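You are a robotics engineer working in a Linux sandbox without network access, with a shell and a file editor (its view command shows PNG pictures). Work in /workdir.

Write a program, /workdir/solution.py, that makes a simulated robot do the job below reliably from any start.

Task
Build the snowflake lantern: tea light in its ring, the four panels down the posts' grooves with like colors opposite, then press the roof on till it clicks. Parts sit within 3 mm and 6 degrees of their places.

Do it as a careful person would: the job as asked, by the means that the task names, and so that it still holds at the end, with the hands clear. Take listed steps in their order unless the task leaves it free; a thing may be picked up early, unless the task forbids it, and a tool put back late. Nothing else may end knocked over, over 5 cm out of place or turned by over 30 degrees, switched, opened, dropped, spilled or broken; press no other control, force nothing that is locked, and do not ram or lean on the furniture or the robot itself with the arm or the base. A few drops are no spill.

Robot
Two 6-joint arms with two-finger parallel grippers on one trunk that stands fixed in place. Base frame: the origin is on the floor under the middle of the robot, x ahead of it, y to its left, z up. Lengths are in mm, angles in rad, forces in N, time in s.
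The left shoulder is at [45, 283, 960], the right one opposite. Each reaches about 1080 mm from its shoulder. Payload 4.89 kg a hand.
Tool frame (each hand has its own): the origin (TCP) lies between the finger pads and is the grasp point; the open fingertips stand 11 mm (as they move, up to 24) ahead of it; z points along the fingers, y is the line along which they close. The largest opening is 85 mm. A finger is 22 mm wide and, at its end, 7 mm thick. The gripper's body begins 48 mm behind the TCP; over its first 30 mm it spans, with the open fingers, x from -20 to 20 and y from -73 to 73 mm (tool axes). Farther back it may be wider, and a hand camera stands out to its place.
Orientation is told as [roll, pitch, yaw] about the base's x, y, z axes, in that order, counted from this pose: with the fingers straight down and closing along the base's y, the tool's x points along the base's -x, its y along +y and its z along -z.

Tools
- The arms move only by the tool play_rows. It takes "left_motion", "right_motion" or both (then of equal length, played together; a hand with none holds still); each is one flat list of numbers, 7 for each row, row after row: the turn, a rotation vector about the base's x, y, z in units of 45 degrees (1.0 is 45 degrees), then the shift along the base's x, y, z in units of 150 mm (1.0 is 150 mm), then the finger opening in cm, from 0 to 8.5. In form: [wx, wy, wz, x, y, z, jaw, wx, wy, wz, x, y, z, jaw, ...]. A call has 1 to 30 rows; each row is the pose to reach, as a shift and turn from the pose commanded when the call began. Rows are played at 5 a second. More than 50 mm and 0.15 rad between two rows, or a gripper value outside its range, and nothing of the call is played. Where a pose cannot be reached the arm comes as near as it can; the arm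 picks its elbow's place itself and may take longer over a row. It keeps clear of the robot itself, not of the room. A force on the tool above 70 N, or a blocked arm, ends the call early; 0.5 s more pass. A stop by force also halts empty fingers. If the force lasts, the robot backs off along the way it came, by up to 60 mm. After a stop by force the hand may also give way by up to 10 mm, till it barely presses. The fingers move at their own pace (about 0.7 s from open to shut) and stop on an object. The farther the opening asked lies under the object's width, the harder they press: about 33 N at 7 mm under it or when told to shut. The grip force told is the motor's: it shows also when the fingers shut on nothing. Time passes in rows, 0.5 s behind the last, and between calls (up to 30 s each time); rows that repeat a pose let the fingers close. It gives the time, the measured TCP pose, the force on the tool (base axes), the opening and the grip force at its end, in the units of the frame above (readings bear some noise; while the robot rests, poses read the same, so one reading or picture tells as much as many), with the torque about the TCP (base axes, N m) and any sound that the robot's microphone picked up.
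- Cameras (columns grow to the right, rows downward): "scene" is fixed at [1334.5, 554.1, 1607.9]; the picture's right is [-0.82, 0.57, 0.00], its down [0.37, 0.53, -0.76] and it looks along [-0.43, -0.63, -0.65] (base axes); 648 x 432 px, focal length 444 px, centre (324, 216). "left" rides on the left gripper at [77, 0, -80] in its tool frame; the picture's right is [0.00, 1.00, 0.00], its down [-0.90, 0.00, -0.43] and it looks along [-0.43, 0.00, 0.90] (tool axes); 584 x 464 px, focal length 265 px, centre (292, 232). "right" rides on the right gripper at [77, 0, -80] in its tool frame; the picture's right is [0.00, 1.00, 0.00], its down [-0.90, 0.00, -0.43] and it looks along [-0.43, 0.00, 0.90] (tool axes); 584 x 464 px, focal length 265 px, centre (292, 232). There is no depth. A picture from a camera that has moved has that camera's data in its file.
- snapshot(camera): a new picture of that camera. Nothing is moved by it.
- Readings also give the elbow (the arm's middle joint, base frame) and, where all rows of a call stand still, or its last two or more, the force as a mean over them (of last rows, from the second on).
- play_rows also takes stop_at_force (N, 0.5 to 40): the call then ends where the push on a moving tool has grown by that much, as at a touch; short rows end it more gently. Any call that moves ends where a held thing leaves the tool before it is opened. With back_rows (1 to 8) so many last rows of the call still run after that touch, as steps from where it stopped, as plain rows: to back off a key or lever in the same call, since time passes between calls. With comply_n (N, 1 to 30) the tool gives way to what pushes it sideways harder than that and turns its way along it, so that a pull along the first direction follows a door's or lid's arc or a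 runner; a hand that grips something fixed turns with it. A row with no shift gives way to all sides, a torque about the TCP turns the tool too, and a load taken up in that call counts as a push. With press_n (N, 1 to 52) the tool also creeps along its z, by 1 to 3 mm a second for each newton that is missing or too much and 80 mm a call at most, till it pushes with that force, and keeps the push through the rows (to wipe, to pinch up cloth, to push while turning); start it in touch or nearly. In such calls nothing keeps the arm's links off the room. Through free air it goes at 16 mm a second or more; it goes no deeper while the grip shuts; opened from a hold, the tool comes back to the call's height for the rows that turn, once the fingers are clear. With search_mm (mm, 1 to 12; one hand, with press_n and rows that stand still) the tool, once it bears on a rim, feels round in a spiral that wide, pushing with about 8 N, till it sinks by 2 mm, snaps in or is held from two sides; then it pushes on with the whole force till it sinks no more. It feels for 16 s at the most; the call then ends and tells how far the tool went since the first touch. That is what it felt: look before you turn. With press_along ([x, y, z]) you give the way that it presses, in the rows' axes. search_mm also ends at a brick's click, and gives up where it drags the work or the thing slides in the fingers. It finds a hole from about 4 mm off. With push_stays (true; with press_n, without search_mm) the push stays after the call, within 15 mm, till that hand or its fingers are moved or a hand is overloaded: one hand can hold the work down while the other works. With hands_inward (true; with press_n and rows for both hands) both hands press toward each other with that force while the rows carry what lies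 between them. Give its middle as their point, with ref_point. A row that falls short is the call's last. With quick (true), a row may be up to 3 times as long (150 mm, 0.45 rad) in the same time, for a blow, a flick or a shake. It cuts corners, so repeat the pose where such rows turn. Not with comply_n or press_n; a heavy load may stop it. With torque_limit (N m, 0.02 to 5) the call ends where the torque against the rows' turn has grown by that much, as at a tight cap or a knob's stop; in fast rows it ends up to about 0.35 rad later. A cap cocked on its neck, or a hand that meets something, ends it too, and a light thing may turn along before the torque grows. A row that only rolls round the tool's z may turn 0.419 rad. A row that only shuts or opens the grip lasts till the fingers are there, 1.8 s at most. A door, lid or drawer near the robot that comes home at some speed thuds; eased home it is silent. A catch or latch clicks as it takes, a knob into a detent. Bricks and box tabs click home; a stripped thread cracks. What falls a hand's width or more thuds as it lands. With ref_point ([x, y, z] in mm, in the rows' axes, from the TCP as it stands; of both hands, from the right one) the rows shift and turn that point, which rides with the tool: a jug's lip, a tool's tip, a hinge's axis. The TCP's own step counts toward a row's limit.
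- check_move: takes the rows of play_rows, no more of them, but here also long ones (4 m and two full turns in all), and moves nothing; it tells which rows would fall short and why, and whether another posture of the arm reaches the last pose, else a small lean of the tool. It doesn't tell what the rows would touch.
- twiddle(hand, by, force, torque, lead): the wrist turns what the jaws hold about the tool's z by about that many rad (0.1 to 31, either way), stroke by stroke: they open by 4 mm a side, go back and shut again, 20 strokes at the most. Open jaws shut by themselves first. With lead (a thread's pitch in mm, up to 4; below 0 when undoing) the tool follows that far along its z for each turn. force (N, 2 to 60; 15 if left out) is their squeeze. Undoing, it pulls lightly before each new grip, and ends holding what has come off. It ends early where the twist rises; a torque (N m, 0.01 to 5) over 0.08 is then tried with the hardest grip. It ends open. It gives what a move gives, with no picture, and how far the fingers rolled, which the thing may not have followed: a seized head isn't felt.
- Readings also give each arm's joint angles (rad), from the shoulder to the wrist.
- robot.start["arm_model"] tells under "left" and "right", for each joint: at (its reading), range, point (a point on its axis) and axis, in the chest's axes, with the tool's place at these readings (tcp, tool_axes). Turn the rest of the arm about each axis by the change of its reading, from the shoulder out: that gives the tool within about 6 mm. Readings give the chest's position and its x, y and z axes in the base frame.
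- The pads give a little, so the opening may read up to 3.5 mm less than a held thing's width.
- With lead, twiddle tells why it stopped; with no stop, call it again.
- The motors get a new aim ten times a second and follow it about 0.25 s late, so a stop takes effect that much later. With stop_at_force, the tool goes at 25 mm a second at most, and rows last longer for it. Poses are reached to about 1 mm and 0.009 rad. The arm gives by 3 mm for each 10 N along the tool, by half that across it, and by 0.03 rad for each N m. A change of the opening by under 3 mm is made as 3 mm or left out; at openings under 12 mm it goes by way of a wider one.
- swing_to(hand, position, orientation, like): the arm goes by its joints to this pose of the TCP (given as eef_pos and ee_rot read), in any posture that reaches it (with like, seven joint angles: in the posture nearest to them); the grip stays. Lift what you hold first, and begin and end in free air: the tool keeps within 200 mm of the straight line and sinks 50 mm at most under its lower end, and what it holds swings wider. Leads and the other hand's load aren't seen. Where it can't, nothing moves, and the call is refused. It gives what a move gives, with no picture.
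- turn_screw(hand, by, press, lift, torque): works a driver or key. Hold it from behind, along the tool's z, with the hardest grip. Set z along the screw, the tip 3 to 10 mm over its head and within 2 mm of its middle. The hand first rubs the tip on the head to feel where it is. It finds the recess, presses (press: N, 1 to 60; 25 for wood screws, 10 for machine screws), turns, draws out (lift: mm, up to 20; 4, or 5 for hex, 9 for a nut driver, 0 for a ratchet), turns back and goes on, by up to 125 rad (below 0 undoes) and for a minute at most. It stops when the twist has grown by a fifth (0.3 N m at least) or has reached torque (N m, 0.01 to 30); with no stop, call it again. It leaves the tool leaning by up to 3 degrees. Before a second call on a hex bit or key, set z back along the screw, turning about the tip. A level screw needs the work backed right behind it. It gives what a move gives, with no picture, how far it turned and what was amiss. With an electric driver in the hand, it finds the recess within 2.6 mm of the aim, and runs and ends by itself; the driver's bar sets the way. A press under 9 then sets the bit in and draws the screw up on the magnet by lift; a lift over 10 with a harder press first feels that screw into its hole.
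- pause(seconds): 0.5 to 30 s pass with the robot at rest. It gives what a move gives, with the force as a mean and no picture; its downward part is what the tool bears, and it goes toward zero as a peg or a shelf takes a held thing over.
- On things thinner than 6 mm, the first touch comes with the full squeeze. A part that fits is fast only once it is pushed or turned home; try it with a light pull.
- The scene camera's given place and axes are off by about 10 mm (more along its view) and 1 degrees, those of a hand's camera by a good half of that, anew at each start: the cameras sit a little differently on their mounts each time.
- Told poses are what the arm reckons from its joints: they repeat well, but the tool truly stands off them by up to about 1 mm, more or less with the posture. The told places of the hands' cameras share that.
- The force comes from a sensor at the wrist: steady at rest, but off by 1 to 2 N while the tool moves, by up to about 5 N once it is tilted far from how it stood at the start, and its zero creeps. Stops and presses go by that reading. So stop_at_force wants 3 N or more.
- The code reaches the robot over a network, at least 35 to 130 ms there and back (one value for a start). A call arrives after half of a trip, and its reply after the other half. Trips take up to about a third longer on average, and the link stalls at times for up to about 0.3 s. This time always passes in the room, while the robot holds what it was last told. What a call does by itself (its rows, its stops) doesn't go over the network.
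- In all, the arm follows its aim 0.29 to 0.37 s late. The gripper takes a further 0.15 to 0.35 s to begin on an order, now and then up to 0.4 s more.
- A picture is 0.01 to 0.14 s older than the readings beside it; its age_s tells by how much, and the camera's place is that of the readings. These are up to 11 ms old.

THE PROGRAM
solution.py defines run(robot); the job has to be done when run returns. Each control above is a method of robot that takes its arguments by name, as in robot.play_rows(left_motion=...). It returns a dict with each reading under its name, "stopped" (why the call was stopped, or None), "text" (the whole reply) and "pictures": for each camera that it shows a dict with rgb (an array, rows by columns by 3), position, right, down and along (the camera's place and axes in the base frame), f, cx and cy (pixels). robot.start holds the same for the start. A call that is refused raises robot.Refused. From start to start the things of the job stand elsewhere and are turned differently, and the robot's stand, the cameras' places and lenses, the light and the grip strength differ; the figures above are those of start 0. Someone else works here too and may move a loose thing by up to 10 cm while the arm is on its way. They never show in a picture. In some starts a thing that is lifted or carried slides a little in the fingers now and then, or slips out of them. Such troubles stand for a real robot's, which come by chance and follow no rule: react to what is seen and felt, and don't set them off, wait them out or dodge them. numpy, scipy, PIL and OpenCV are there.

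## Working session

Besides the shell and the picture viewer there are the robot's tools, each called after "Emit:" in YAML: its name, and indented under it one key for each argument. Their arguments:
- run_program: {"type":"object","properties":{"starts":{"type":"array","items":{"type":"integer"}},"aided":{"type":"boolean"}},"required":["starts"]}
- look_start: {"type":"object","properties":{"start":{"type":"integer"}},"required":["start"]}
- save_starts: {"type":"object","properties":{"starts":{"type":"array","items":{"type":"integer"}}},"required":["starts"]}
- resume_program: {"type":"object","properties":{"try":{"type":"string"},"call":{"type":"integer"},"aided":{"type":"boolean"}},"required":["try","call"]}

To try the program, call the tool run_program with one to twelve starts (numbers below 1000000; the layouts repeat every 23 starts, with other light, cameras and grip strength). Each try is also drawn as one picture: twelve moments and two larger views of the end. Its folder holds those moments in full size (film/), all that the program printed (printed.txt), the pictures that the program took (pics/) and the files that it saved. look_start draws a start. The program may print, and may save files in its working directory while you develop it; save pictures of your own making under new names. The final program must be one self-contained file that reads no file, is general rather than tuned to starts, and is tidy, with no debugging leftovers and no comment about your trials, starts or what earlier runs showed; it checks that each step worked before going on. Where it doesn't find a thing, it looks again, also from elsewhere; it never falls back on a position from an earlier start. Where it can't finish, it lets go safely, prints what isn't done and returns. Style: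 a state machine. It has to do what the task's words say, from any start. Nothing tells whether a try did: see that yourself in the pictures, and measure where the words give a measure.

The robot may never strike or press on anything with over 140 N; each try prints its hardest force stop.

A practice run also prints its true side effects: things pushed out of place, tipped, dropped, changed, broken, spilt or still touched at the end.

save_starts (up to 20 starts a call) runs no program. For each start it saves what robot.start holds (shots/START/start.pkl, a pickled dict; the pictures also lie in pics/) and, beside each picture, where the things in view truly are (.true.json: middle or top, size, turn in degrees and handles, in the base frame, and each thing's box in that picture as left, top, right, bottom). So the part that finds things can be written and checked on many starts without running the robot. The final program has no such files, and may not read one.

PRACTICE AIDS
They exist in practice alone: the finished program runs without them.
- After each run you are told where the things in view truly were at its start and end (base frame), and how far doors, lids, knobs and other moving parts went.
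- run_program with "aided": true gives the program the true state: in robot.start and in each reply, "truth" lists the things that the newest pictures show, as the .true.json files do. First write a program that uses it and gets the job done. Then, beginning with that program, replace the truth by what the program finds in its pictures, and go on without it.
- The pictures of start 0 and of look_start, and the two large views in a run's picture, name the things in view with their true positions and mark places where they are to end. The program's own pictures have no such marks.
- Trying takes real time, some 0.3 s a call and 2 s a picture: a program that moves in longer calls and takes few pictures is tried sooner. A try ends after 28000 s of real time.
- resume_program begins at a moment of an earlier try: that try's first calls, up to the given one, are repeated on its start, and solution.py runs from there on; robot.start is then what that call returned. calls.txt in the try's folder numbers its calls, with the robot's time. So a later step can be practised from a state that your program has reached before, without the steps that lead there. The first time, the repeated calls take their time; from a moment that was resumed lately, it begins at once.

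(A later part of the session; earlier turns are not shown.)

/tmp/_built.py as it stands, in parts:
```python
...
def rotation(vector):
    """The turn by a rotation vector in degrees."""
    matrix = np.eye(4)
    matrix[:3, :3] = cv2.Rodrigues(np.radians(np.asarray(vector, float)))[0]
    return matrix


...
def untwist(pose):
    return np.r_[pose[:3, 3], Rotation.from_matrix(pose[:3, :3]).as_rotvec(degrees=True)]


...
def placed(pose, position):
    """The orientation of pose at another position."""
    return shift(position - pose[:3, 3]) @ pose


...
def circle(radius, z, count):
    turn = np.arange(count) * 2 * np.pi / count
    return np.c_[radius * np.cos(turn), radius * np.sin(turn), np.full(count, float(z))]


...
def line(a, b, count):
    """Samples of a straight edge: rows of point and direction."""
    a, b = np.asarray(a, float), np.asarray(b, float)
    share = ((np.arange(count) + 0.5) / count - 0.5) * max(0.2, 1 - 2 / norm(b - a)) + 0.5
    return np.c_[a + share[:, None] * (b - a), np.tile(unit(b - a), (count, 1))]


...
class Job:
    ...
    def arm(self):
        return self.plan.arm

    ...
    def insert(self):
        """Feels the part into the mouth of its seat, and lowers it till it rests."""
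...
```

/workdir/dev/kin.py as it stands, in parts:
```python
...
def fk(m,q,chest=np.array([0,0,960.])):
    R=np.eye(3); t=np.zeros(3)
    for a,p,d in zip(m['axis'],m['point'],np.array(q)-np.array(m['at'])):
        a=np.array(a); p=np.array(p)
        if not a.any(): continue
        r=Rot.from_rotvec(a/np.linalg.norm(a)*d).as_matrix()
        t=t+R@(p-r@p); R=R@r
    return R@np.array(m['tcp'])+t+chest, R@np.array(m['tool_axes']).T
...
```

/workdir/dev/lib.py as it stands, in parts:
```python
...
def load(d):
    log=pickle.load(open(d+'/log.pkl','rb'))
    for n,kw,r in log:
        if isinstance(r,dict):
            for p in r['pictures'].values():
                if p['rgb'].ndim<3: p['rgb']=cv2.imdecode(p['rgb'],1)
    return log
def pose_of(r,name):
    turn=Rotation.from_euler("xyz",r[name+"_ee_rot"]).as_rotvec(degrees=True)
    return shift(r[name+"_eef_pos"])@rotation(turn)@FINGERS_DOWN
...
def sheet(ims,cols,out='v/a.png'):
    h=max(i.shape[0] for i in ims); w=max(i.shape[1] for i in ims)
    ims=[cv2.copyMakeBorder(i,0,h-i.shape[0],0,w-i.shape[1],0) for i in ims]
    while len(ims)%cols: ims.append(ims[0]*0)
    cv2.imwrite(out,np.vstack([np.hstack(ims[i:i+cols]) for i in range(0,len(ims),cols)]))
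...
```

```bash
cd /workdir && cat src/g_job.py; cat dev/rec.py dev/lib.py dev/build.sh
```

```text
# ---------------------------------------------------------------- the job

SURVEY_PLACES = [(680, 60, 1130), (680, 220, 1130), (600, -100, 1180), (760, 120, 1180)]
SEARCH_PLACES = [(0, 0, 5), (0, -220, 5), (0, 200, 5), (-60, -60, 30), (100, -100, 10), (100, 140, 10)]
TRIES_PER_PART = 8
NUDGES = [(0, 0), (0, 0), (0, 0.8), (0, -0.8), (0.8, 0), (-0.8, 0), (0, 0)]


class Job:
    """The state machine. Each state is a method that returns the next one."""

    def __init__(self, robot):
        self.rig, self.scene = Rig(robot), Scene()
        self.arms, self.base = self.rig.arms, self.scene.base
        self.planner = Planner(self.arms, self.scene)
        self.sightings = []
        self.part = self.plan = None
        self.hold = None  # the part's pose in the tool's frame, while it is held
        self.origin = None  # where it was taken from
        self.tries, self.misses = Counter(), 0

    def run(self):
        state = self.survey
        while state:
            try:
                state = state()
            except self.rig.robot.Refused as refusal:
                print("A move was refused:", refusal)
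                state = None if state == self.give_up else self.give_up

    # ------------------------------------------------------------ what the states share

    @property
    def arm(self):
        return self.plan.arm

    @property
    def helper(self):
        return self.rig.other(self.plan.arm)

    @property
    def holding(self):
        return self.part.width - min(6, 0.5 * self.part.width) < self.arm.opening < self.part.width + 3

    @property
    def seat(self):
        return (self.base if self.plan.final else self.scene.board).pose @ self.plan.seat

    @property
    def height(self):
        """How high the held part's foot is over the board."""
        return (self.arm.pose @ self.hold)[2, 3] - self.base.pose[2, 3]

    def travel(self, arm, goal, load=None):
        """Moves a hand over everything to the goal, and tells whether it arrived."""
        return not arm.move(*self.planner.route(arm, arm.pose, goal, load))

    def go_home(self, *arms):
        for arm in arms:
            if gap(arm.pose, arm.home)[0] > 20:
                self.travel(arm, arm.home)

    def look_from(self, arm, pose):
        arm.jaw = 85.0
        self.travel(arm, pose)
        return arm.look()

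    def withdraw(self):
        """Opens the working hand and takes it straight up."""
        self.arm.set_jaw(self.part.opening)
        top = raised(self.arm.pose, self.planner.straight(self.arm.pose @ self.hold))
        self.arm.move(eased(self.arm, top), self.planner.aloft(self.arm, top), step=20)
        self.hold = None

    def measure(self):
        """Finds with both cameras how the part sits in the hand, as seen from the lantern."""
        part, tool, scene = self.part, self.arm.pose, self.scene
        part.pose = tool @ self.hold
        views = [arm.look() for arm in self.arms]
        if not scene.follow_base(views):
            return False
        search(part, views, scene, span(14, 2), span(1.5, 1.5), span(14, 2), STILL, span(21, 3), STILL,
               frame=tool @ shift(10 * Z))
        search(part, views, scene, *[span(2, 1)] * 3, STILL, STILL, span(4, 2))
        adjust([self.base, part], views, scene, {part: doubt(3, 3), **{view: doubt(1, 0.2) for view in views}})
        if not part.confirmed(views, scene):
            return False
        part.pose = part.aligned(tool @ self.hold)
        self.hold = inv(tool) @ part.pose
        return True

    def steer(self, height, nudge=(0, 0)):
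        """Brings the held part over its seat, with its foot at this height."""
        goal, foot = self.seat @ shift(*nudge, height - self.plan.seat[2, 3]), square(30, 0)
        for _ in range(5):
            self.arm.move(goal @ inv(self.hold), step=12)
            off = carry(self.arm.pose @ self.hold, foot) - carry(goal, foot)
            if norm(off[:, :2], axis=1).max() < 0.4 or not self.holding:
                break
        return norm(off, axis=1).max() < 3

    def lower(self, height, step, force):
        """Lowers the held part to that height, and tells whether something stopped it before."""
        return self.height > height and bool(self.arm.slide((height - self.height) * Z, step, stop_at_force=force))

    def note_seat(self, part):
        """Notes the seat in which the part lies, if it lies in one."""
        seats = [(None, seat) for seat in part.seats(np.eye(4))] if part not in self.scene.panels else \
            [(k, groove @ turn) for k, groove in enumerate(GROOVES) for turn in QUARTERS[::2]]
        for groove, seat in seats:
            distance, turn = part.error(self.base.pose @ seat)
            if distance < 3 and turn < 5:
                part.seat, part.groove = seat, groove

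    # ------------------------------------------------------------ states

    def survey(self):
        """Finds the lantern on its board."""
        for (x, y, z), arm in itertools.product(SURVEY_PLACES, self.arms):
            arm.move(tool_pose([x, y * arm.side, z], 0, 15))
            view = arm.look()
            guess = spot_lantern(view)
            seen = guess is not None and Sighting(arm, view, guess, True)
            if seen and seen.good:
                self.sightings = [seen]
                self.base.pose = self.scene.board.pose = calibrate(self.arms, self.sightings, guess)
                return self.calibrate
            arm.move(arm.home)
        print("The lantern's base was not found.")
        return self.give_up

    def calibrate(self):
        """Looks at the base from many sides, to learn how the cameras are mounted."""
        for arm in self.arms:
            self.go_home(self.rig.other(arm))
            target, bodies = carry(self.base.pose, 45 * Z), [self.base, *fixtures(self.base.pose)]
            poses = [pose for pose in self.planner.viewpoints(arm, target, range(0, 51, 10), [240])
                     if self.planner.roomy(pose, bodies)]
            mine = [seen for seen in self.sightings if seen.arm is arm]
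            tried = [seen.view.tool for seen in mine]
            while len(mine) < 4:
                if len(tried) == 8:
                    print("The", arm.name, "camera could not be calibrated.")
                    return self.give_up
                tried.append(max(poses, key=lambda pose: min(gap(pose, other)[1] for other in tried)) if tried
                             else eased(arm, tool_pose(target + [-140, 100 * arm.side, 275], 0, 15)))
                seen = Sighting(arm, self.look_from(arm, tried[-1]), self.base.pose, len(mine) < 2)
                if seen.good:
                    mine.append(seen)
                    self.sightings.append(seen)
                    self.base.pose = self.scene.board.pose = calibrate(self.arms, self.sightings, self.base.pose)
        return self.take_stock

    def take_stock(self):
        """Finds the parts in the pictures taken so far."""
        scene, views = self.scene, [seen.view for seen in self.sightings]
        for panel, rack in zip(scene.panels, IN_RACKS):
            panel.pose = scene.board.pose @ rack
        for panel in scene.panels:
            if not (panel.refit(views, scene, 4) and panel.learn_colour(views, scene)):
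                panel.pose = None
        for part in (scene.roof, scene.light):
            part.spot(views, scene)
        return self.choose

    def choose(self):
        """Takes up the next part: the light, then the panels from the far side on, then the roof."""
        self.go_home(*self.arms)
        waiting = [part for part in self.scene.parts if part.seat is None]
        if not waiting:
            return self.finish
        self.part = waiting[0]
        if self.part in self.scene.panels:
            self.planner.share_grooves()
            self.part = max((panel for panel in self.scene.panels if panel.seat is None),
                            key=lambda panel: (panel.pose is None, (self.base.pose @ GROOVES[panel.groove])[0, 3]))
        self.tries[self.part] += 1
        if self.tries[self.part] > TRIES_PER_PART:
            return self.give_up
        return self.find if self.part.pose is None else self.approach

    def find(self):
        """Looks for the part from one place after another."""
        views = []
        for x, y, lean in SEARCH_PLACES:
            target = carry(self.scene.board.pose, [x, y, 0])
            arm = min(self.arms, key=lambda arm: norm(arm.reach.foot - target))
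            self.go_home(self.rig.other(arm))
            views.insert(0, self.look_from(arm, eased(arm, looking_at(target, 0, lean, 330))))
            if self.part.spot(views, self.scene):
                self.note_seat(self.part)
                return self.choose
        print("The", self.part.name, "was not found.")
        return self.give_up

    def approach(self):
        """Brings a hand over the part, and checks there that the part is where it was seen."""
        part = self.part
        self.plan = self.planner.plan(part)
        if self.plan.arm is None:
            self.plan = self.planner.plan(part, final=False)
        if self.plan.arm is None:
            print("No hand can take the", part.name, "where it lies.")
            return self.give_up
        self.arm.jaw = part.opening
        self.travel(self.arm, eased(self.arm, raised(part.pose @ self.plan.grip, 55)))
        before, views = part.pose, [self.arm.look()]
        if not part.refit(views, self.scene, 1):
            part.spot(views, self.scene)
            return self.choose
        part.pose = part.aligned(before)
        return self.grasp

    def grasp(self):
        part, arm = self.part, self.arm
        goal = part.pose @ self.plan.grip
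        self.hold, self.origin, self.misses = inv(self.plan.grip), part.pose, 0
        arm.move(raised(goal, 32), step=15)
        if not arm.move(goal, step=4, stop_at_force=5):
            arm.move(goal)
            self.hold = inv(arm.pose) @ part.pose
            arm.set_jaw(0.0)
            if self.holding:
                return self.transport
        return self.lost

    def transport(self):
        """Lifts the part and takes it over its seat; the other hand comes to look on."""
        arm, load = self.arm, Body(self.part.shape, self.hold)
        arm.slide(self.planner.straight(self.part.pose) * Z, step=6)
        if self.holding:
            self.travel(arm, self.planner.aloft(arm, self.seat @ self.plan.grip, load), load)
        if not self.holding:
            return self.lost
        if not self.plan.final:
            return self.put_down
        lookout = self.planner.lookout(self.helper, self.plan, self.part)
        if lookout is not None:
            self.helper.jaw = 85.0
            self.travel(self.helper, lookout)
        return self.align

    def put_down(self):
        """Sets the part down upright, to take it with a better grip."""
        self.steer(self.plan.seat[2, 3] + 12)
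        self.lower(self.plan.seat[2, 3] - 6, 1.0, 4)
        self.part.pose = self.arm.pose @ self.hold
        self.withdraw()
        return self.choose

    def align(self):
        """Measures and corrects twice: high over the lantern, and right over the seat's mouth."""
        low = self.part.mouth + HOVER
        for height in (low if self.misses else POST_TOP + HOVER, low):
            if not self.holding:
                return self.lost
            if not self.measure() or not self.steer(height, NUDGES[self.misses]):
                return self.back_off
        return self.insert

    def insert(self):
        """Feels the part into the mouth of its seat, and lowers it till it rests."""
        part, seat = self.part, self.plan.seat[2, 3]
        touched = self.lower(max(part.mouth - 7, seat - 3), 0.8, 4)
        if not touched and self.height > seat + 6:
            touched = self.lower(seat + 5, 4, 10)
        if not touched:
            self.lower(seat - 5, 0.8, 4)
        if not self.holding:
            return self.lost
        if self.height > seat + 4.5:
            return self.back_off
        return self.press if part is self.scene.roof else self.release

    def back_off(self):
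        """Takes the part out again for another try."""
        self.misses += 1
        if self.misses == len(NUDGES):
            return self.give_up
        self.arm.slide(max(0, self.part.mouth + HOVER + 2 - self.height) * Z, step=5)
        return self.align

    def press(self):
        """Presses the roof down till it clicks."""
        for force in (28, 38, 48):
            self.arm.play([self.arm.pose] * 12, press_n=force, press_along=[0, 0, -1])
            if self.rig.clicked:
                return self.release
        return self.back_off

    def release(self):
        """Lets go, and checks with both cameras that the part has stayed in its seat."""
        part = self.part
        self.withdraw()
        part.pose = self.seat
        views = [arm.look() for arm in self.arms]
        self.scene.follow_base(views)
        if part.refit(views, self.scene, 4) or part.spot(views, self.scene):
            self.note_seat(part)
        self.go_home(self.helper)
        return self.choose

    def lost(self):
        """The hand is empty where it should hold the part."""
        self.withdraw()
        self.part.pose = None
        self.go_home(self.helper)
        return self.choose

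    def finish(self):
        print("The lantern is built.")

    def give_up(self):
        """Puts back what is held, takes the hands away and tells what is left."""
        if self.hold is not None:
            self.arm.slide(max(0, POST_TOP + HOVER - self.height) * Z, step=6)
            self.go_home(self.helper)
            if self.holding and self.travel(self.arm, raised(self.origin, 25) @ inv(self.hold),
                                            Body(self.part.shape, self.hold)):
                self.lower(self.origin[2, 3] - self.base.pose[2, 3] - 3, 1.0, 4)
            self.withdraw()
        if self.base.pose is not None:
            self.go_home(*self.arms)
        print("Not built in:", ", ".join(part.name for part in self.scene.parts if part.seat is None))


def run(robot):
    Job(robot).run()


# ---- development recorder
import pickle as _pk, time as _time
np.set_printoptions(precision=1,suppress=True,linewidth=200)
_T=open('trace.txt','w')
def _p(*a): print(*a,file=_T,flush=True)
class _Rec:
    def __init__(s, robot):
        s._r=robot; s.start=robot.start; s.Refused=robot.Refused; s.log=[('start',{},robot.start)]; s.t=0; s.truth=robot.start.get('truth')
    def __getattr__(s,n):
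        f=getattr(s._r,n)
        def call(**kw):
            try: r=f(**kw)
            except s.Refused as e:
                s.log.append((n,kw,('refused',str(e)))); _p('  REFUSED',n,e); raise
            s.t=r.get('t') or s.t
            q=dict(r); q['pictures']={c:{**p,'rgb':cv2.imencode('.png',np.asarray(p['rgb']))[1]} for c,p in (r.get('pictures') or {}).items()}
            s.log.append((n,kw,q))
            if 'out of reach' in r.get('text',''): _p('     [call %d]'%(len(s.log)-1),[v for k,v in r.items() if 'out of reach' in k])
            if r.get('stopped') or r.get('heard'): _p('     [call %d] %s | %s'%(len(s.log)-1,str(r.get('stopped'))[:90],r.get('heard')))
            return r
        return call
_S=[]
def _wrap(name,state):
    f=getattr(Job,name)
    def g(self,*a,**k):
        rec=self.rig.robot
        if state:
            _S.append(name); _p('%s #%d t=%.0f %s'%(name.upper(),len(rec.log),rec.t,self.part.name if self.part else ''))
        r=f(self,*a,**k)
        rec.marks.append((len(rec.log),name,{'base':self.base.pose,'board':self.scene.board.pose,'parts':[p.pose for p in self.scene.parts],'hold':self.hold,'plan':self.plan and (self.plan.arm and self.plan.arm.name,self.plan.grip,self.plan.seat),'part':self.part and self.scene.parts.index(self.part),'mounts':{a.name:a.mount for a in self.arms},'colours':[p.colour for p in self.scene.panels]}))
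        if name=='calibrate': _p('   base',untwist(self.base.pose),[untwist(a.mount) for a in self.arms],len(self.sightings))
        if name in('take_stock','find'): _p('  ',[(getattr(p,'colour',p.name),None if p.pose is None else (p.pose[:3,3].round(),round(angle(Z,p.pose[:3,2])))) for p in self.scene.parts if name!='find' or p is self.part])
        if name=='approach' and self.plan.arm: _p('   plan',self.plan.arm.name,'c%.1f'%self.plan.cost,'lean%.0f'%angle(self.plan.grip[:3,2],-Z),'final' if self.plan.final else 'rest',self.plan.seat[:2,3],None if self.part.pose is None else (self.part.pose[:3,3],round(angle(Z,self.part.pose[:3,2]))))
        if name=='grasp': _p('   width %.1f force'%self.arm.opening,self.arm.force)
        if name=='measure': _p('   measure',r,'hold-plan',untwist(self.plan.grip@self.hold),'base',untwist(self.base.pose)[[0,1,5]])
        if name=='steer': _p('   steer',r,untwist(inv(self.seat)@self.arm.pose@self.hold))
        if name=='lower': _p('   lower %.1f'%a[0],r,'h=%.1f'%self.height,self.arm.force)
        if name=='travel' and not r: _p('   travel fell short',a[0].name,gap(a[0].pose,a[1]))
        if name=='transport': _p('   eye',carry(inv(self.base.pose)@self.helper.pose,CAMERA),'w %.1f'%self.arm.opening)
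        if name=='release': _p('   seat',self.part.seat is not None,None if self.part.pose is None else untwist(inv(self.seat)@self.part.pose))
        return r
    setattr(Job,name,g)
for _n in 'survey calibrate take_stock choose find approach grasp transport put_down align insert back_off press release lost finish give_up'.split(): _wrap(_n,True)
for _n in 'measure steer lower travel'.split(): _wrap(_n,False)
for _c in (Part,Panel):
    def _cf(self,views,scene,_f=_c.confirmed):
        r=_f(self,views,scene); _p('      conf',self.name,r,[('%.2f/%d'%v.agreement(self,scene)) for v in views[:4]]); return r
    _c.confirmed=_cf
_run=run
def run(robot):
    rec=_Rec(robot); rec.marks=[]
    try: _run(rec)
    finally:
        _pk.dump(rec.log,open('log.pkl','wb')); _pk.dump(rec.marks,open('marks.pkl','wb'))
        print('t=%.0f calls=%d'%(rec.t,len(rec.log)),{k:_S.count(k) for k in ('find','approach','back_off','lost','put_down')})
import glob,pickle,sys,time,json,os
_src=''.join(open(f).read() for f in sorted(glob.glob('/workdir/src/*.py')))
open('/tmp/_built.py','w').write(_src)
exec(compile(_src,'/tmp/_built.py','exec'))
np.set_printoptions(precision=2,suppress=True,linewidth=170)
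def load(d):
    log=pickle.load(open(d+'/log.pkl','rb'))
    for n,kw,r in log:
        if isinstance(r,dict):
            for p in r['pictures'].values():
                if p['rgb'].ndim<3: p['rgb']=cv2.imdecode(p['rgb'],1)
    return log
def pose_of(r,name):
    turn=Rotation.from_euler("xyz",r[name+"_ee_rot"]).as_rotvec(degrees=True)
    return shift(r[name+"_eef_pos"])@rotation(turn)@FINGERS_DOWN
def views_of(log,mounts=None):
    out=[];last=None
    for i,(n,kw,r) in enumerate(log):
        if not isinstance(r,dict): continue
        if 'left_eef_pos' in r: last=r
        if n=='snapshot':
            c=kw['camera']
            hands=[Body(hand_shape(round(last[a+'_grip_width']),a!=c),pose_of(last,a)) for a in('left','right')]
            v=View(r['pictures'][c],(mounts or {}).get(c,np.eye(4)),hands); v.cam=c; v.i=i; v.reading=last; v.truth=r.get('truth'); v.raw=r['pictures'][c]['rgb']
            out.append(v)
    return out
def draw(v,bodies=(),scene=(),centre=None,half=None,sc=3,text=''):
    im=np.clip(v.rgb,0,255).astype(np.uint8)[...,::-1]
    x0=y0=0
    if centre is not None:
        c=v.project(np.asarray(centre,float)); x0,y0=int(c[0]-half),int(c[1]-half)
        im=cv2.warpAffine(im,np.float32([[1,0,-x0],[0,1,-y0]]),(2*half,2*half))
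    im=cv2.resize(im,None,fx=sc,fy=sc,interpolation=cv2.INTER_CUBIC)
    for b in bodies:
        _,px,nr,st=v.features(b,scene)
        if len(px):
            off,s=v.find_edges(px,nr,1.5,st)
            for p,o,k in zip(px,off,s):
                q=((p-[x0,y0]+0.5)*sc-0.5)
                cv2.circle(im,(int(q[0]*16),int(q[1]*16)),14,(255,255,0) if abs(o)<0.8 and k>0 else (255,0,255),-1,cv2.LINE_AA,4)
    cv2.putText(im,text,(3,14),0,0.45,(0,255,255),1)
    return im
def sheet(ims,cols,out='v/a.png'):
    h=max(i.shape[0] for i in ims); w=max(i.shape[1] for i in ims)
    ims=[cv2.copyMakeBorder(i,0,h-i.shape[0],0,w-i.shape[1],0) for i in ims]
    while len(ims)%cols: ims.append(ims[0]*0)
    cv2.imwrite(out,np.vstack([np.hstack(ims[i:i+cols]) for i in range(0,len(ims),cols)]))
DATA=sorted(glob.glob('/workdir/runs/00[78]_*'),key=lambda d:int(d.split('start')[1]))
def truth(log,name):
    return [t for t in log[0][2]['truth'] if name in t['name']]
def replay(d):
    log=load(d); marks=pickle.load(open(d+'/marks.pkl','rb'))
    mounts=[m for m in marks if m[1]=='calibrate'][0][2]['mounts']
    return log,marks,views_of(log,mounts)
def scene_at(m):
    S=Scene(); S.base.pose=m['base']; S.board.pose=m['board']
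    for p,q in zip(S.parts,m['parts']): p.pose=q
    for p,c in zip(S.panels,m['colours']): p.colour=c
    return S
#!/bin/bash
cd /workdir; cat src/*.py dev/rec.py > solution.py; python3 -m py_compile solution.py && wc -l src/*.py | tail -1
```

```bash
cd /workdir && ls runs | tail -20; ls dev; head -120 runs/010_*start3/trace.txt 2>/dev/null | cut -c1-170
```

```text
007_start3
007_start4
007_start5
007_start6
007_start7
007_start8
007_start9
008_start12
008_start13
008_start14
008_start16
008_start17
008_start18
008_start21
008_start22
009_start17
010_start0
010_start17
010_start22
010_start3
base.py
basedims.py
build.sh
cal.pkl
collect.py
geo.py
kin.py
lib.py
mont.py
mounts.pkl
reach.py
rec.py
t_cal.py
t_dims.py
t_find.py
t_plan.py
t_rack.py
t_spot.py
SURVEY #1 t=0 
CALIBRATE #3 t=2 
   base [788.5 -50.2 809.4   0.    0.   -0.1] [array([-1. ,  1. ,  1.1, -0.2,  0.3, -0.2]), array([ 0.5, -0.5, -6.6, -0.1, -0.1, -0. ])] 8
TAKE_STOCK #19 t=49 
      conf panel True ['0.86/64', '0.92/49', '0.77/44', '1.00/6']
      conf panel True ['0.95/64', '0.98/49', '0.82/40', '0.94/53']
      conf panel True ['1.00/64', '0.00/0', '0.67/43', '0.00/0']
      conf panel True ['1.00/64', '0.00/0', '0.53/43', '0.00/0']
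      conf roof True ['0.85/132', '0.94/63', '0.00/0', '0.92/133']
      conf tea light False ['0.50/46', '0.00/0', '0.26/38', '0.00/0']
      conf tea light False ['1.00/5', '0.00/0', '1.00/5', '0.00/0']
      conf tea light False ['1.00/5', '0.00/0', '1.00/5', '0.00/0']
      conf tea light False ['0.46/85', '0.00/0', '0.36/33', '0.00/0']
      conf tea light False ['0.24/91', '0.50/6', '0.40/47', '0.32/73']
      conf tea light False ['0.59/37', '1.00/2', '0.00/0', '0.43/42']
      conf tea light False ['0.41/66', '0.00/5', '0.00/0', '0.27/71']
      conf tea light False ['0.40/86', '0.25/8', '0.11/27', '0.40/80']
      conf tea light True ['0.92/38', '0.93/42', '0.94/89', '0.93/57']
   [('tea light', (array([ 885., -139.,  809.]), 29)), ('green', (array([746.,  63., 810.]), 2)), ('red', (array([835.,  64., 809.]), 2)), ('red', (array([745., 170., 809
CHOOSE #19 t=49 
APPROACH #20 t=55 tea light
      conf tea light True ['0.98/86']
   plan right c5.0 lean30 rest [ -55. -240.] (array([ 884. , -138.9,  809.5]), 29)
GRASP #22 t=64 tea light
   width 36.8 force [-0.1  0.4  1.1]
TRANSPORT #26 t=70 tea light
   eye [-386.   409.7  400.6] w 36.8
PUT_DOWN #28 t=75 tea light
   steer True [ 0.3  0.4 11.8 -0.1 -0.2  0. ]
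     [call 33] stopped in row 14 (right hand): the force on the tool changed by as much as was asked; the | None
   lower -6.0 True h=0.4 [1.5 0.6 2.2]
CHOOSE #36 t=88 tea light
APPROACH #37 t=90 tea light
      conf tea light True ['0.99/88']
   plan right c0.3 lean0 final [0. 0.] (array([ 733.4, -290.4,  810. ]), 0)
GRASP #39 t=94 tea light
   width 36.8 force [-0.2 -0.5  1. ]
TRANSPORT #43 t=100 tea light
   eye [  0.2 265.2 156.8] w 36.8
ALIGN #46 t=110 tea light
      conf tea light True ['0.84/50', '0.98/61']
   measure True hold-plan [-0.7 -0.3  0.1 -0.6  0.4  0. ] base [788.1 -50.4  -0.1]
   steer True [-0.  -0.2 99.2  0.1  0.2  0.2]
      conf tea light True ['0.93/54', '0.98/62']
   measure True hold-plan [-0.6 -0.5  0.  -0.7  0.1  0. ] base [788.1 -50.4  -0.1]
   steer True [ 0.2  0.2 10.9  0.1  0.3 -0.5]
INSERT #60 t=121 tea light
     [call 60] stopped in row 14 (right hand): the force on the tool changed by as much as was asked; the | None
   lower 11.0 True h=13.2 [0.1 0.3 1.8]
RELEASE #61 t=124 tea light
      conf tea light True ['0.78/87', '0.90/87']
   seat True [ 0.4  0.1  0.8 -1.2 -0.1  0. ]
CHOOSE #66 t=132 tea light
APPROACH #67 t=135 panel
      conf panel True ['0.91/44']
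   plan right c1.6 lean10 final [41. -0.] (array([743.7, 169.6, 809.3]), 1)
GRASP #69 t=142 panel
   width 2.0 force [2.5 0.3 0.5]
TRANSPORT #73 t=148 panel
   eye [-189.5   60.9  182.8] w 2.0
ALIGN #76 t=156 panel
      conf panel True ['1.00/87', '0.63/30']
   measure True hold-plan [ 3.2  1.8  1.   1.2 -1.4 -0.2] base [787.3 -50.    0.1]
   steer True [ 0.1 -0.1 99.8 -0.1  0.1 -0.2]
      conf panel True ['1.00/87', '0.83/30']
   measure True hold-plan [ 2.9 -0.1  0.7  0.1 -1.2 -0.2] base [787.3 -50.    0.1]
   steer True [-0.6 -0.9 99.5 -0.1  0.4 -0.2]
INSERT #90 t=166 panel
   lower 100.0 False h=99.4 [-0.5  0.2  0.7]
   lower 16.3 False h=17.0 [-0.4  0.2  0.8]
     [call 92] stopped in row 11 (right hand): the force on the tool changed by as much as was asked; the | None
   lower 6.3 True h=12.4 [-0.5  0.7  1.7]
RELEASE #93 t=177 panel
      conf panel True ['0.97/35', '0.96/24']
   seat True [0.3 0.1 1.3 0.2 0.3 0.1]
CHOOSE #98 t=184 panel
APPROACH #99 t=189 panel
      conf panel True ['1.00/44']
   plan left c0.3 lean0 final [ 0. 41.] (array([833.7, 173. , 809.4]), 2)
GRASP #101 t=194 panel
   width 2.0 force [-1.  -0.6  0.2]
TRANSPORT #105 t=200 panel
   eye [  -0.4 -197.7  182.8] w 2.0
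ALIGN #108 t=210 panel
      conf panel True ['0.68/31', '1.00/87']
   measure True hold-plan [-1.4 -1.2 -0.2 -1.1 -0.  -0.6] base [787.5 -50.6  -0.1]
   steer True [-0.1 -0.4 99.7  0.1 -0.   0.2]
      conf panel True ['0.81/31', '0.99/87']
   measure True hold-plan [-2.   0.7  0.3  0.1  0.1  1.8] base [787.7 -50.7  -0.1]
   steer True [-0.1  0.5 99.5  0.2 -0.  -0.1]
INSERT #122 t=220 panel
     [call 122] stopped in row 10 (left hand): the force on the tool changed by as much as was asked; the  | None
   lower 100.0 True h=107.1 [-0.2 -0.5  1.2]
BACK_OFF #123 t=222 panel
ALIGN #124 t=223 panel
      conf panel True ['0.68/31', '1.00/87']
   measure True hold-plan [-1.5 -1.1 -0.3 -1.1  0.  -0.5] base [787.7 -50.6  -0.1]
   steer True [  0.1  -0.1 100.2  -0.    0.1   0.3]
      conf panel True ['0.81/31', '0.99/87']
   measure True hold-plan [-1.5  0.4  0.1  0.1  0.   2.4] base [787.7 -50.6  -0.1]
   steer True [-0.2  0.1 99.8  0.   0.4 -0. ]
INSERT #133 t=229 panel
     [call 133] stopped in row 8 (left hand): the force on the tool changed by as much as was asked; the c | None
   lower 100.0 True h=107.5 [ 0.  -0.5  0.8]
BACK_OFF #134 t=231 panel
ALIGN #135 t=232 panel
      conf panel True ['0.65/31', '1.00/88']
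   measure True hold-plan [-2.   1.9  0.6  1.2  0.1  0.3] base [787.7 -50.6  -0.1]
   steer True [ -0.2   1.  100.1   0.2  -0.2  -0.2]
      conf panel True ['0.58/31', '0.99/87']
   measure True hold-plan [-1.5  1.3 -0.1  1.   0.   1.3] base [787.7 -50.6  -0.1]
   steer True [-0.2  1.3 99.5  0.1  0.2 -0. ]
INSERT #145 t=238 panel
     [call 145] stopped in row 12 (left hand): the force on the tool changed by as much as was asked; the  | None
   lower 100.0 True h=106.4 [-0.2 -0.5  1.1]
BACK_OFF #146 t=241 panel
ALIGN #147 t=242 panel
      conf panel True ['0.68/31', '1.00/87']
   measure True hold-plan [-1.7  1.5  0.5  1.   0.1  0.2] base [787.8 -50.5  -0.1]
   steer True [ 0.1 -0.8 99.5  0.  -0.2 -0.2]
```

```bash
cd /workdir && cat > dev/t_servo.py <<'E'
import sys; sys.path.insert(0,'dev')
from lib import *
d=sys.argv[1]; a,b=int(sys.argv[2]),int(sys.argv[3])
log=pickle.load(open(d+'/log.pkl','rb'))
last=log[0][2]
for i,(n,kw,r) in enumerate(log):
    if n=='play_rows' and isinstance(r,dict):
        if a<=i<=b:
            for arm in('left','right'):
                if arm+'_motion' in kw:
                    row=np.array(kw[arm+'_motion'][-7:]); p0,p1=pose_of(last,arm),pose_of(r,arm)
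                    got=np.r_[p1[:3,3]-p0[:3,3],untwist(p1@inv(p0))[3:]]; cmd=np.r_[row[3:6]*150,row[:3]*45]
                    dj=(np.array(r[arm+'_joint angles'])-last[arm+'_joint angles'])*1000
                    print(i,arm[0],len(kw[arm+'_motion'])//7,'cmd',cmd.round(2),'err',(got-cmd).round(2),'dj',dj.round().astype(int) if np.abs(dj).max()<60 else '', 'S' if r['stopped'] else '')
        last=r
E
python3 dev/t_servo.py runs/010_start3 105 147
```

```text
105 l 4 cmd [ 0.  0. 24. -0. -0.  0.] err [-0.2   0.1  -0.4   0.   -0.11  0.06] dj [  0 -18   0 -27 -45   0   0] 
106 l 16 cmd [ -42.44 -182.38  103.51   -1.77    1.75   89.7 ] err [-0.06 -1.02  0.59  0.19 -0.08 -0.21] dj  
107 r 18 cmd [ 307.47  219.89 -111.33   46.64  -46.64   80.96] err [-0.47 -0.29 -0.07  0.06  0.36 -0.03] dj  
110 l 2 cmd [ -1.54   0.76 -16.16  -1.29  -0.11   0.69] err [ 0.64  0.54 -0.34 -0.09  0.04  0.34] dj  
111 l 1 cmd [-0.64 -0.54  0.34  0.09 -0.05 -0.34] err [-0.36 -0.56 -0.24 -0.09  0.05 -0.29] dj [ 2  0  0  1  0  0 -8] 
112 l 1 cmd [ 0.36  0.56  0.24  0.09 -0.05  0.29] err [ 0.54  0.64 -0.14 -0.09  0.05  0.34] dj [-2  0  0 -1  0  0  8] 
113 l 1 cmd [-0.54 -0.64  0.14  0.09 -0.05 -0.34] err [-0.66 -0.56  0.06 -0.09  0.05 -0.23] dj [ 2  0  0  1  0  0 -8] 
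114 l 1 cmd [ 0.66  0.56 -0.06  0.09 -0.05  0.23] err [ 0.14  0.54 -0.04 -0.09  0.05  0.23] dj [-2  0  0 -1  0  0  6] 
117 l 1 cmd [-0.34 -0.37 -0.51  1.26  0.09 -2.55] err [ 0.04 -0.13  0.51  0.45 -0.39 -0.14] dj [  9  12   0 -25 -19  29 -38] 
118 l 1 cmd [-0.04  0.13 -0.51 -0.44  0.4   0.14] err [ 0.24 -0.13  0.01 -0.17  0.02 -0.14] dj [ -3   2   0  -1  -3 -12  -3] 
119 l 1 cmd [-0.24  0.13 -0.01  0.17 -0.02  0.14] err [ 0.14 -0.23  0.21 -0.17  0.02 -0.14] dj [0 0 0 0 0 0 0] 
120 l 1 cmd [-0.14  0.23 -0.21  0.17 -0.02  0.14] err [0.04 0.87 0.01 0.34 0.06 0.37] dj [ 1  3  0 -7 -7  7 10] 
121 l 1 cmd [-0.04 -0.87 -0.01 -0.34 -0.06 -0.37] err [ 0.14 -0.23 -0.19 -0.17  0.02 -0.14] dj [ -1  -3   0   7   7  -7 -10] 
122 l 14 cmd [  0.     0.   -10.81  -0.    -0.    -0.  ] err [ 0.1   0.    7.11  0.11 -0.   -0.  ] dj [ 0 -4  0 15 12  0  1] S
123 l 2 cmd [ 0.    0.    5.89 -0.   -0.    0.  ] err [-0.2   0.1  -0.69 -0.11  0.    0.  ] dj [  0   4   0 -19 -16   0  -1] 
126 l 1 cmd [ 0.31  0.01 -0.64 -0.99 -0.09  2.43] err [-0.31  0.09  0.54  0.01 -0.13  0.26] dj [ -4 -14   0  30  25 -16  43] 
129 l 1 cmd [ 0.2  -0.3  -0.96  1.22  0.1  -3.18] err [-0.3  -1.1  -0.14 -0.13  0.11 -0.14] dj [  5  16   0 -32 -25  16 -52] 
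130 l 1 cmd [ 0.3   1.1   0.14  0.13 -0.11  0.14] err [ 0.7  -0.    0.06  0.39  0.21 -0.03] dj [  0   7   0 -15 -12   9   2] 
131 l 1 cmd [-0.7   0.   -0.06 -0.39 -0.21  0.03] err [-0.3  -0.    0.16 -0.24  0.12 -0.03] dj [ -1 -11   0  21  16  -9  -2] 
132 l 1 cmd [ 0.3   0.   -0.16  0.24 -0.12  0.03] err [-0.4  -0.    0.06 -0.04 -0.41 -0.03] dj [ 1 -7  0 17 16  5  2] 
133 l 14 cmd [  0.     0.   -11.07  -0.    -0.     0.  ] err [ 0.    0.5   7.47 -0.11  0.01 -0.  ] dj [ 0 -1  0 10 10  0 -2] S
134 l 2 cmd [ 0.    0.    5.52  0.   -0.    0.  ] err [-0.1  -0.2  -0.42  0.11 -0.01  0.  ] dj [  0   1   0 -15 -16   0   0] 
137 l 1 cmd [ 0.27 -1.2  -2.07  1.07  0.48  2.08] err [ 0.43  0.1   0.37 -0.19  0.19 -0.19] dj [  4  25   0 -46 -36  11  40] 
140 l 1 cmd [-0.15 -0.55  0.32  0.06 -0.27 -0.84] err [ 0.25  0.45 -0.42  0.45 -0.14  0.49] dj [ 3 -2  0  6  5 12 -5] 
141 l 1 cmd [-0.25 -0.45  0.42 -0.45  0.14 -0.49] err [-0.25  0.15  0.78 -0.    0.27 -0.02] dj [ -2   2   0  -9  -7 -12 -12] 
142 l 1 cmd [ 0.25 -0.15 -0.78  0.   -0.27  0.02] err [ 0.65  0.05 -0.72 -0.07 -0.24 -0.02] dj [ 0 -6  0 16 16  3  1] 
143 l 1 cmd [-0.65 -0.05  0.72  0.07  0.24  0.02] err [-0.35  0.15  0.28 -0.    0.21 -0.02] dj [  0   4   0 -13 -14  -3  -1] 
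144 l 1 cmd [ 0.35 -0.15 -0.28  0.   -0.21  0.02] err [-0.15 -0.35 -0.22 -0.07 -0.24 -0.02] dj [ 2 -5  0 14 15  5  1] 
145 l 14 cmd [  0.     0.   -10.78  -0.    -0.    -0.  ] err [-0.4  -0.1   6.38  0.    0.    0.  ] dj [ 0 -4  0 20 16  0  2] S
146 l 2 cmd [ 0.    0.    6.62 -0.   -0.   -0.  ] err [ 0.2  -0.1  -0.52  0.    0.    0.  ] dj [  0   4   0 -23 -21  -2  -2] 
```

```bash
cd /workdir && cat > dev/t_servo2.py <<'E'
import sys; sys.path.insert(0,'dev')
from lib import *
E=[];C=[]
for d in glob.glob('runs/010_*'):
    log=pickle.load(open(d+'/log.pkl','rb'))
    last=log[0][2]; prev={}
    for i,(n,kw,r) in enumerate(log):
        if n=='play_rows' and isinstance(r,dict):
            for arm in('left','right'):
                if arm+'_motion' in kw:
                    row=np.array(kw[arm+'_motion'][-7:]); p0,p1=pose_of(last,arm),pose_of(r,arm)
                    goal=placed(rotation(row[:3]*45)@p0,p0[:3,3]+row[3:6]*150)
                    err=np.r_[p1[:3,3]-goal[:3,3],untwist(p1@inv(goal))[3:]]
                    if r['stopped'] or 'out of reach' in r['text']: prev.pop(arm,None); continue
                    if arm in prev: E.append(np.r_[prev[arm],err,norm(row[3:6]*150),norm(row[:3]*45),len(kw[arm+'_motion'])//7])
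                    prev[arm]=err
            last=r
E=np.array(E)
for name,m in(('long',(E[:,12]>30)&(E[:,13]>5)),('straight',(E[:,12]>8)&(E[:,13]<0.01)),('tiny',(E[:,12]<2)&(E[:,12]>0.01)),('zero',E[:,12]<0.01)):
    e=E[m]; print(name,len(e),'std',e[:,6:12].std(0),'mean',e[:,6:12].mean(0),'slope',np.array([np.polyfit(e[:,k],e[:,6+k],1)[0] for k in range(6)]))
E
python3 dev/t_servo2.py
```

```text
long 84 std [0.37 0.41 0.39 0.18 0.18 0.16] mean [-0.1   0.    0.05  0.   -0.02  0.  ] slope [-0.46 -0.37 -0.4  -0.09 -0.22 -0.23]
straight 25 std [0.52 0.28 0.51 0.05 0.13 0.05] mean [-0.06 -0.06 -0.07 -0.01  0.03  0.01] slope [-1.22 -0.91 -0.87 -0.01 -0.64 -0.26]
tiny 253 std [0.43 0.44 0.42 0.2  0.21 0.21] mean [ 0.02 -0.02 -0.    0.   -0.    0.  ] slope [-0.48 -0.43 -0.46 -0.44 -0.42 -0.41]
zero 11 std [0.38 0.15 0.22 0.11 0.16 0.04] mean [ 0.07 -0.07  0.14 -0.02 -0.03 -0.04] slope [-0.19 -0.14 -0.17 -0.15 -0.09 -0.07]
```

```bash
cd /workdir && cat > dev/t_servo3.py <<'E'
import sys; sys.path.insert(0,'dev')
from lib import *
d=sys.argv[1]; a,b=int(sys.argv[2]),int(sys.argv[3])
log=pickle.load(open(d+'/log.pkl','rb'))
last=log[0][2]; cmd={k:pose_of(last,k) for k in('left','right')}
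for i,(n,kw,r) in enumerate(log):
    if n=='play_rows' and isinstance(r,dict):
        for arm in('left','right'):
            if arm+'_motion' in kw:
                row=np.array(kw[arm+'_motion'][-7:]); p0,p1=cmd[arm],pose_of(r,arm)
                goal=cmd[arm]=placed(rotation(row[:3]*45)@p0,p0[:3,3]+row[3:6]*150)
                err=np.r_[p1[:3,3]-goal[:3,3],untwist(p1@inv(goal))[3:]]
                bad=r['stopped'] or 'out of reach' in r['text']
                if bad: cmd[arm]=p1
                if a<=i<=b: print(i,arm[0],len(kw[arm+'_motion'])//7,'len %.1f %.1f'%(norm(row[3:6]*150),norm(row[:3]*45)),err.round(2),'S' if bad else '')
        last=r
E
python3 dev/t_servo3.py runs/010_start3 1 135
```

```text
1 l 6 len 225.9 15.0 [0.1  0.   0.1  0.11 0.22 0.26] 
3 r 6 len 141.9 0.1 [ 0.    0.2  -0.3   0.11 -0.11  0.  ] 
4 l 18 len 189.5 95.3 [ 0.14  0.22 -0.33  0.08 -0.04 -0.07] 
6 l 30 len 84.6 179.8 [-0.21  0.13  0.36  0.2   0.09 -0.07] 
8 l 23 len 23.9 150.1 [ 0.31  0.45  0.19 -0.01  0.01 -0.06] 
10 l 18 len 524.2 60.7 [-0.29  0.45 -0.21 -0.14 -0.   -0.17] 
11 r 10 len 268.5 14.9 [-0.12  1.01  0.16  0.   -0.13  0.23] 
13 r 18 len 210.5 95.0 [ 0.27 -0.05 -0.2  -0.08 -0.06  0.17] 
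15 r 30 len 85.5 180.0 [ 0.25 -0.11  0.57 -0.03 -0.09  0.14] 
17 r 23 len 49.2 150.0 [ 0.01  0.28  0.14  0.09 -0.14 -0.04] 
19 r 14 len 477.6 59.8 [-0.39  0.28  0.24 -0.08 -0.03 -0.04] 
20 r 19 len 521.6 1.2 [ 0.57  0.56  0.81  0.3   0.02 -0.02] 
22 r 2 len 22.8 0.5 [-0.27  0.19  0.83  0.21  0.16 -0.04] 
23 r 9 len 32.0 0.2 [-0.2   0.62 -0.15  0.23 -0.15 -0.05] 
24 r 1 len 1.1 0.3 [ 0.06  0.05  0.07  0.14 -0.   -0.06] 
25 r 1 len 0.0 0.0 [ 0.06  0.15  0.07  0.14 -0.   -0.06] 
26 r 5 len 24.0 0.0 [ 0.46  0.05 -0.03  0.14 -0.   -0.06] 
27 r 12 len 246.1 28.8 [-0.16  0.04  0.15 -0.05 -0.03 -0.04] 
28 r 10 len 115.2 0.2 [-0.    0.6  -0.15 -0.07 -0.2   0.03] 
29 r 1 len 0.7 0.2 [ 0.25  0.16  0.25 -0.1  -0.37  0.09] 
30 r 1 len 0.6 0.2 [-0.39 -0.38 -0.15 -0.23 -0.02  0.1 ] 
31 r 1 len 0.9 0.4 [-0.33 -0.02  0.45  0.19 -0.08  0.13] 
32 r 1 len 0.7 0.4 [-0.07  0.44  0.25  0.12 -0.24  0.17] 
33 r 18 len 17.8 0.0 [-0.27  0.44  6.68  0.17 -0.24  0.2 ] S
34 r 1 len 0.0 0.0 [ 0.  0.  0. -0. -0.  0.] 
35 r 7 len 123.7 0.0 [ 0.   -0.4   0.15  0.    0.   -0.  ] 
36 r 10 len 303.1 30.0 [-0.4   0.2  -0.05 -0.17  0.11  0.11] 
37 r 11 len 354.1 15.1 [-0.05 -0.17 -0.15 -0.11  0.32  0.1 ] 
39 r 2 len 22.8 0.2 [-0.06 -0.89 -0.39 -0.1   0.08  0.09] 
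40 r 8 len 31.8 0.2 [ 0.13 -0.21  0.07 -0.2   0.34  0.08] 
41 r 1 len 0.8 0.3 [ 0.31 -0.53 -0.47 -0.2   0.04  0.07] 
42 r 1 len 0.0 0.0 [ 0.31 -0.63 -0.37 -0.2   0.04  0.07] 
43 r 5 len 24.0 0.0 [-0.09 -0.83 -0.17 -0.2   0.04  0.07] 
44 r 12 len 267.5 14.9 [ 0.05  0.14 -0.49 -0.32  0.16  0.13] 
45 l 18 len 429.7 100.2 [ 0.26 -0.18 -0.16 -0.02  0.14 -0.33] 
48 r 2 len 15.3 1.0 [-0.12 -0.89 -0.07 -0.31  0.24  0.05] 
49 r 1 len 0.7 0.1 [-0.29 -1.32  0.04 -0.25  0.38  0.09] 
50 r 1 len 0.5 0.2 [ 0.44 -0.25  0.05 -0.18  0.51  0.12] 
51 r 1 len 1.3 0.2 [ 0.47 -0.47 -0.03 -0.12  0.13 -0.3 ] 
52 r 1 len 0.2 0.6 [ 0.6  -0.7  -0.52 -0.05  0.33 -0.15] 
55 r 8 len 88.5 0.2 [ 0.13 -0.46 -0.44  0.01  0.16 -0.11] 
56 r 1 len 0.5 0.2 [ 0.46 -0.42  0.03  0.08  0.   -0.07] 
57 r 1 len 0.6 0.2 [-0.01 -0.39 -0.4  -0.49  0.18 -0.03] 
58 r 1 len 0.6 0.6 [ 0.22 -0.15 -0.13 -0.42 -0.04  0.13] 
59 r 1 len 0.4 0.3 [ 0.45  0.09  0.05 -0.35  0.26 -0.34] 
60 r 14 len 11.2 0.0 [ 0.65  0.09  2.22 -0.47  0.26 -0.23] S
61 r 1 len 0.0 0.0 [ 0.    0.   -0.1   0.11 -0.   -0.  ] 
62 r 6 len 109.4 0.0 [-0.6  -0.4  -0.23  0.11 -0.   -0.  ] 
65 l 18 len 430.1 100.3 [ 0.16 -0.28 -0.06 -0.25 -0.25 -0.18] 
66 r 14 len 469.3 0.9 [-0.9  -0.7   0.17  0.29 -0.   -0.  ] 
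67 r 18 len 620.0 89.9 [-0.43 -1.07  0.3   0.    0.04  0.05] 
69 r 2 len 23.2 1.3 [ 0.01 -1.26 -0.05  0.28  0.08 -0.1 ] 
70 r 8 len 31.7 0.3 [-0.25 -0.34 -0.3   0.09  0.06  0.27] 
71 r 1 len 1.0 0.4 [-0.31 -0.42 -0.45 -0.15  0.04  0.17] 
72 r 1 len 0.0 0.0 [ 0.89 -0.72 -0.15 -0.1  -0.3   0.06] 
73 r 4 len 24.0 0.0 [-1.01 -0.52  0.05 -0.15  0.04  0.17] 
74 r 12 len 258.8 1.2 [ 0.17 -0.7   0.01 -0.07  0.15  0.39] 
75 l 14 len 451.5 61.4 [ 0.11 -0.45 -0.23 -0.13 -0.03 -0.41] 
78 r 2 len 17.1 1.9 [-0.36 -0.64 -0.13  0.14  0.31  0.13] 
79 r 1 len 0.6 0.4 [-0.08 -0.57 -0.18 -0.05  0.06  0.39] 
80 r 1 len 0.3 0.4 [ 0.09 -0.6  -0.02 -0.18 -0.13  0.09] 
81 r 1 len 0.2 0.4 [-0.64 -1.03 -0.76  0.09  0.19  0.26] 
82 r 1 len 1.1 0.5 [-0.67 -0.77 -0.71 -0.04  0.11  0.09] 
85 r 1 len 0.3 1.3 [-0.26 -0.75 -0.4   0.08  0.01  0.32] 
86 r 1 len 0.5 0.3 [-0.64 -1.04  0.    0.08  0.36  0.15] 
87 r 1 len 0.6 0.4 [-0.03 -1.12  0.01  0.19  0.31 -0.07] 
88 r 1 len 0.6 0.3 [-0.72 -0.21  0.11  0.36  0.21  0.27] 
89 r 1 len 1.1 0.4 [-0.01 -0.19 -0.09 -0.04  0.11  0.04] 
90 r 14 len 10.8 0.0 [-0.31 -0.39 -0.68 -0.04  0.11  0.15] 
91 r 21 len 83.1 0.0 [-0.01 -0.49  0.02 -0.04  0.11  0.15] 
92 r 14 len 10.7 0.0 [-0.21 -0.49  6.12  0.07  0.11  0.15] S
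93 r 1 len 0.0 0.0 [-0.1  0.   0.   0.  -0.   0. ] 
94 r 6 len 98.6 0.0 [-0.2 -0.1 -0.   0.  -0.   0. ] 
97 l 14 len 451.7 61.6 [-0.59 -0.35 -0.33 -0.67 -0.41 -0.1 ] 
98 r 18 len 481.8 90.5 [-0.4   0.4  -0.    0.11 -0.11 -0.11] 
99 l 14 len 438.3 88.9 [ 0.26 -0.56 -0.11 -0.05  0.4   0.09] 
101 l 2 len 23.4 1.6 [ 0.08 -0.41  0.11 -0.12  0.41 -0.04] 
102 l 9 len 32.2 0.1 [ 0.09 -0.16  0.14 -0.21  0.42 -0.04] 
103 l 1 len 0.3 0.1 [ 0.01  0.09  0.16 -0.3   0.43 -0.05] 
104 l 1 len 0.0 0.0 [-0.09  0.09  0.16 -0.3   0.55 -0.16] 
105 l 4 len 24.0 0.0 [-0.29  0.19 -0.24 -0.3   0.43 -0.1 ] 
106 l 16 len 214.0 89.7 [-0.34 -0.83  0.35 -0.26 -0.24 -0.31] 
107 r 18 len 394.1 104.4 [-0.67  0.11 -0.27 -0.07  0.26  0.06] 
110 l 2 len 16.2 1.5 [ 0.6   0.   -0.29 -0.34 -0.2   0.04] 
111 l 1 len 0.9 0.4 [ 0.24 -0.56 -0.53 -0.43 -0.15 -0.25] 
112 l 1 len 0.7 0.3 [ 0.78  0.08 -0.67 -0.51 -0.11  0.09] 
113 l 1 len 0.8 0.4 [ 0.12 -0.48 -0.61 -0.6  -0.06 -0.14] 
114 l 1 len 0.9 0.3 [ 0.26  0.06 -0.66 -0.69 -0.01  0.08] 
117 l 1 len 0.7 2.8 [ 0.3  -0.07 -0.14 -0.24 -0.39 -0.06] 
118 l 1 len 0.5 0.6 [ 0.53 -0.2  -0.13 -0.42 -0.37 -0.2 ] 
119 l 1 len 0.3 0.2 [ 0.67 -0.43  0.09 -0.59 -0.35 -0.34] 
120 l 1 len 0.3 0.2 [ 0.7   0.45  0.1  -0.24 -0.29  0.03] 
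121 l 1 len 0.9 0.5 [ 0.84  0.22 -0.08 -0.42 -0.27 -0.11] 
122 l 14 len 10.8 0.0 [ 0.94  0.22  7.03 -0.3  -0.27 -0.11] S
123 l 2 len 5.9 0.0 [-0.2   0.1  -0.69 -0.11  0.    0.  ] 
126 l 1 len 0.7 2.6 [-0.51  0.19 -0.15 -0.1  -0.12  0.26] 
129 l 1 len 1.0 3.4 [-0.81 -0.91 -0.28 -0.24 -0.01  0.12] 
130 l 1 len 1.2 0.2 [-0.11 -0.91 -0.22  0.16  0.19  0.09] 
131 l 1 len 0.7 0.4 [-0.41 -0.91 -0.06 -0.09  0.31  0.06] 
132 l 1 len 0.3 0.3 [-0.81 -0.92  0.01 -0.12 -0.09  0.04] 
133 l 14 len 11.1 0.0 [-0.81 -0.42  7.48 -0.24 -0.09  0.03] S
134 l 2 len 5.5 0.0 [-0.1  -0.2  -0.42  0.11 -0.01  0.  ] 
```

```bash
cd /workdir && cat dev/kin.py | head -50
```

```text
import numpy as np, pickle
from scipy.spatial.transform import Rotation as Rot
from scipy.optimize import least_squares
R0=np.diag([-1.,1.,-1.])
def fk(m,q,chest=np.array([0,0,960.])):
    R=np.eye(3); t=np.zeros(3)
    for a,p,d in zip(m['axis'],m['point'],np.array(q)-np.array(m['at'])):
        a=np.array(a); p=np.array(p)
        if not a.any(): continue
        r=Rot.from_rotvec(a/np.linalg.norm(a)*d).as_matrix()
        t=t+R@(p-r@p); R=R@r
    return R@np.array(m['tcp'])+t+chest, R@np.array(m['tool_axes']).T
def ik(m,p,R,q0=None):
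    q0=np.array(m['at'] if q0 is None else q0)
    idx=[0,1,3,4,5,6]; rg=np.array(m['range'])[idx]
    def f(x):
        q=q0.copy(); q[idx]=x
        pp,RR=fk(m,q)
        return np.r_[pp-p,300*Rot.from_matrix(RR@R.T).as_rotvec()]
    r=least_squares(f,q0[idx],bounds=(rg[:,0],rg[:,1]))
    q=q0.copy(); q[idx]=r.x
    return q,np.linalg.norm(r.fun)
if __name__=='__main__':
    s=pickle.load(open('shots/0/start.pkl','rb'))
    np.set_printoptions(precision=2,suppress=True,linewidth=150)
    for arm in ['left','right']:
        m=s['arm_model'][arm]
        for z in [830,900,1010,1060]:
            out=[]
            for y in [-450,-300,-150,-100,-50,-36,0,50,114,200,300]:
                lo,hi=500,1100
                for _ in range(9):
                    mid=(lo+hi)/2
                    q,e=ik(m,np.array([mid,y,z]),R0)
                    if e<0.3: lo=mid
                    else: hi=mid
                out.append((y,round(lo)))
            print(arm,z,out)
```

```bash
cd /workdir && cat > dev/t_servo4.py <<'E'
import sys; sys.path.insert(0,'dev')
from lib import *
from kin import fk
import matplotlib; 
rows=[]
idx=[0,1,3,4,5,6]
def jac(m,q):
    p,R=fk(m,q); J=[]
    for k in idx:
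        q2=np.array(q,float); q2[k]+=1e-4; p2,R2=fk(m,q2)
        J.append(np.r_[(p2-p),Rotation.from_matrix(R2@R.T).as_rotvec(degrees=True)]/1e-4/1000)
    return np.array(J).T
for d in glob.glob('runs/010_*'):
  log=pickle.load(open(d+'/log.pkl','rb'))
  last=log[0][2]; M=last['arm_model']
  for i,(n,kw,r) in enumerate(log):
    if n=='play_rows' and isinstance(r,dict):
        for arm in('left','right'):
            if arm+'_motion' in kw and not r['stopped'] and 'out of reach' not in r['text']:
                row=np.array(kw[arm+'_motion'][-7:]); p0,p1=pose_of(last,arm),pose_of(r,arm)
                got=np.r_[p1[:3,3]-p0[:3,3],untwist(p1@inv(p0))[3:]]; cmd=np.r_[row[3:6]*150,row[:3]*45]
                if norm(cmd[:3])<30 and norm(cmd[3:])<4:
                    J=jac(M[arm],(np.array(r[arm+'_joint angles'])+last[arm+'_joint angles'])/2)
                    rows.append(np.r_[np.linalg.solve(J,cmd),np.linalg.solve(J,got)])
        last=r
rows=np.array(rows); print(len(rows))
ims=[]
for k in range(6):
    im=np.full((400,400,3),255,np.uint8); s=200/(6 if k<2 else 15)
    cv2.line(im,(0,400),(400,0),(200,200,200)); cv2.line(im,(200,0),(200,400),(200,200,200)); cv2.line(im,(0,200),(400,200),(200,200,200))
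    for a,b in zip(rows[:,k],rows[:,6+k]): cv2.circle(im,(int(200+a*s),int(200-b*s)),2,(0,0,200),-1)
    cv2.putText(im,'j%d +-%d mrad'%(idx[k],200/s),(3,14),0,0.45,(0,0,0),1); ims.append(im)
sheet(ims,3)
E
sed -i 's/^import matplotlib.*//' dev/t_servo4.py; python3 dev/t_servo4.py
```

```text
354
```

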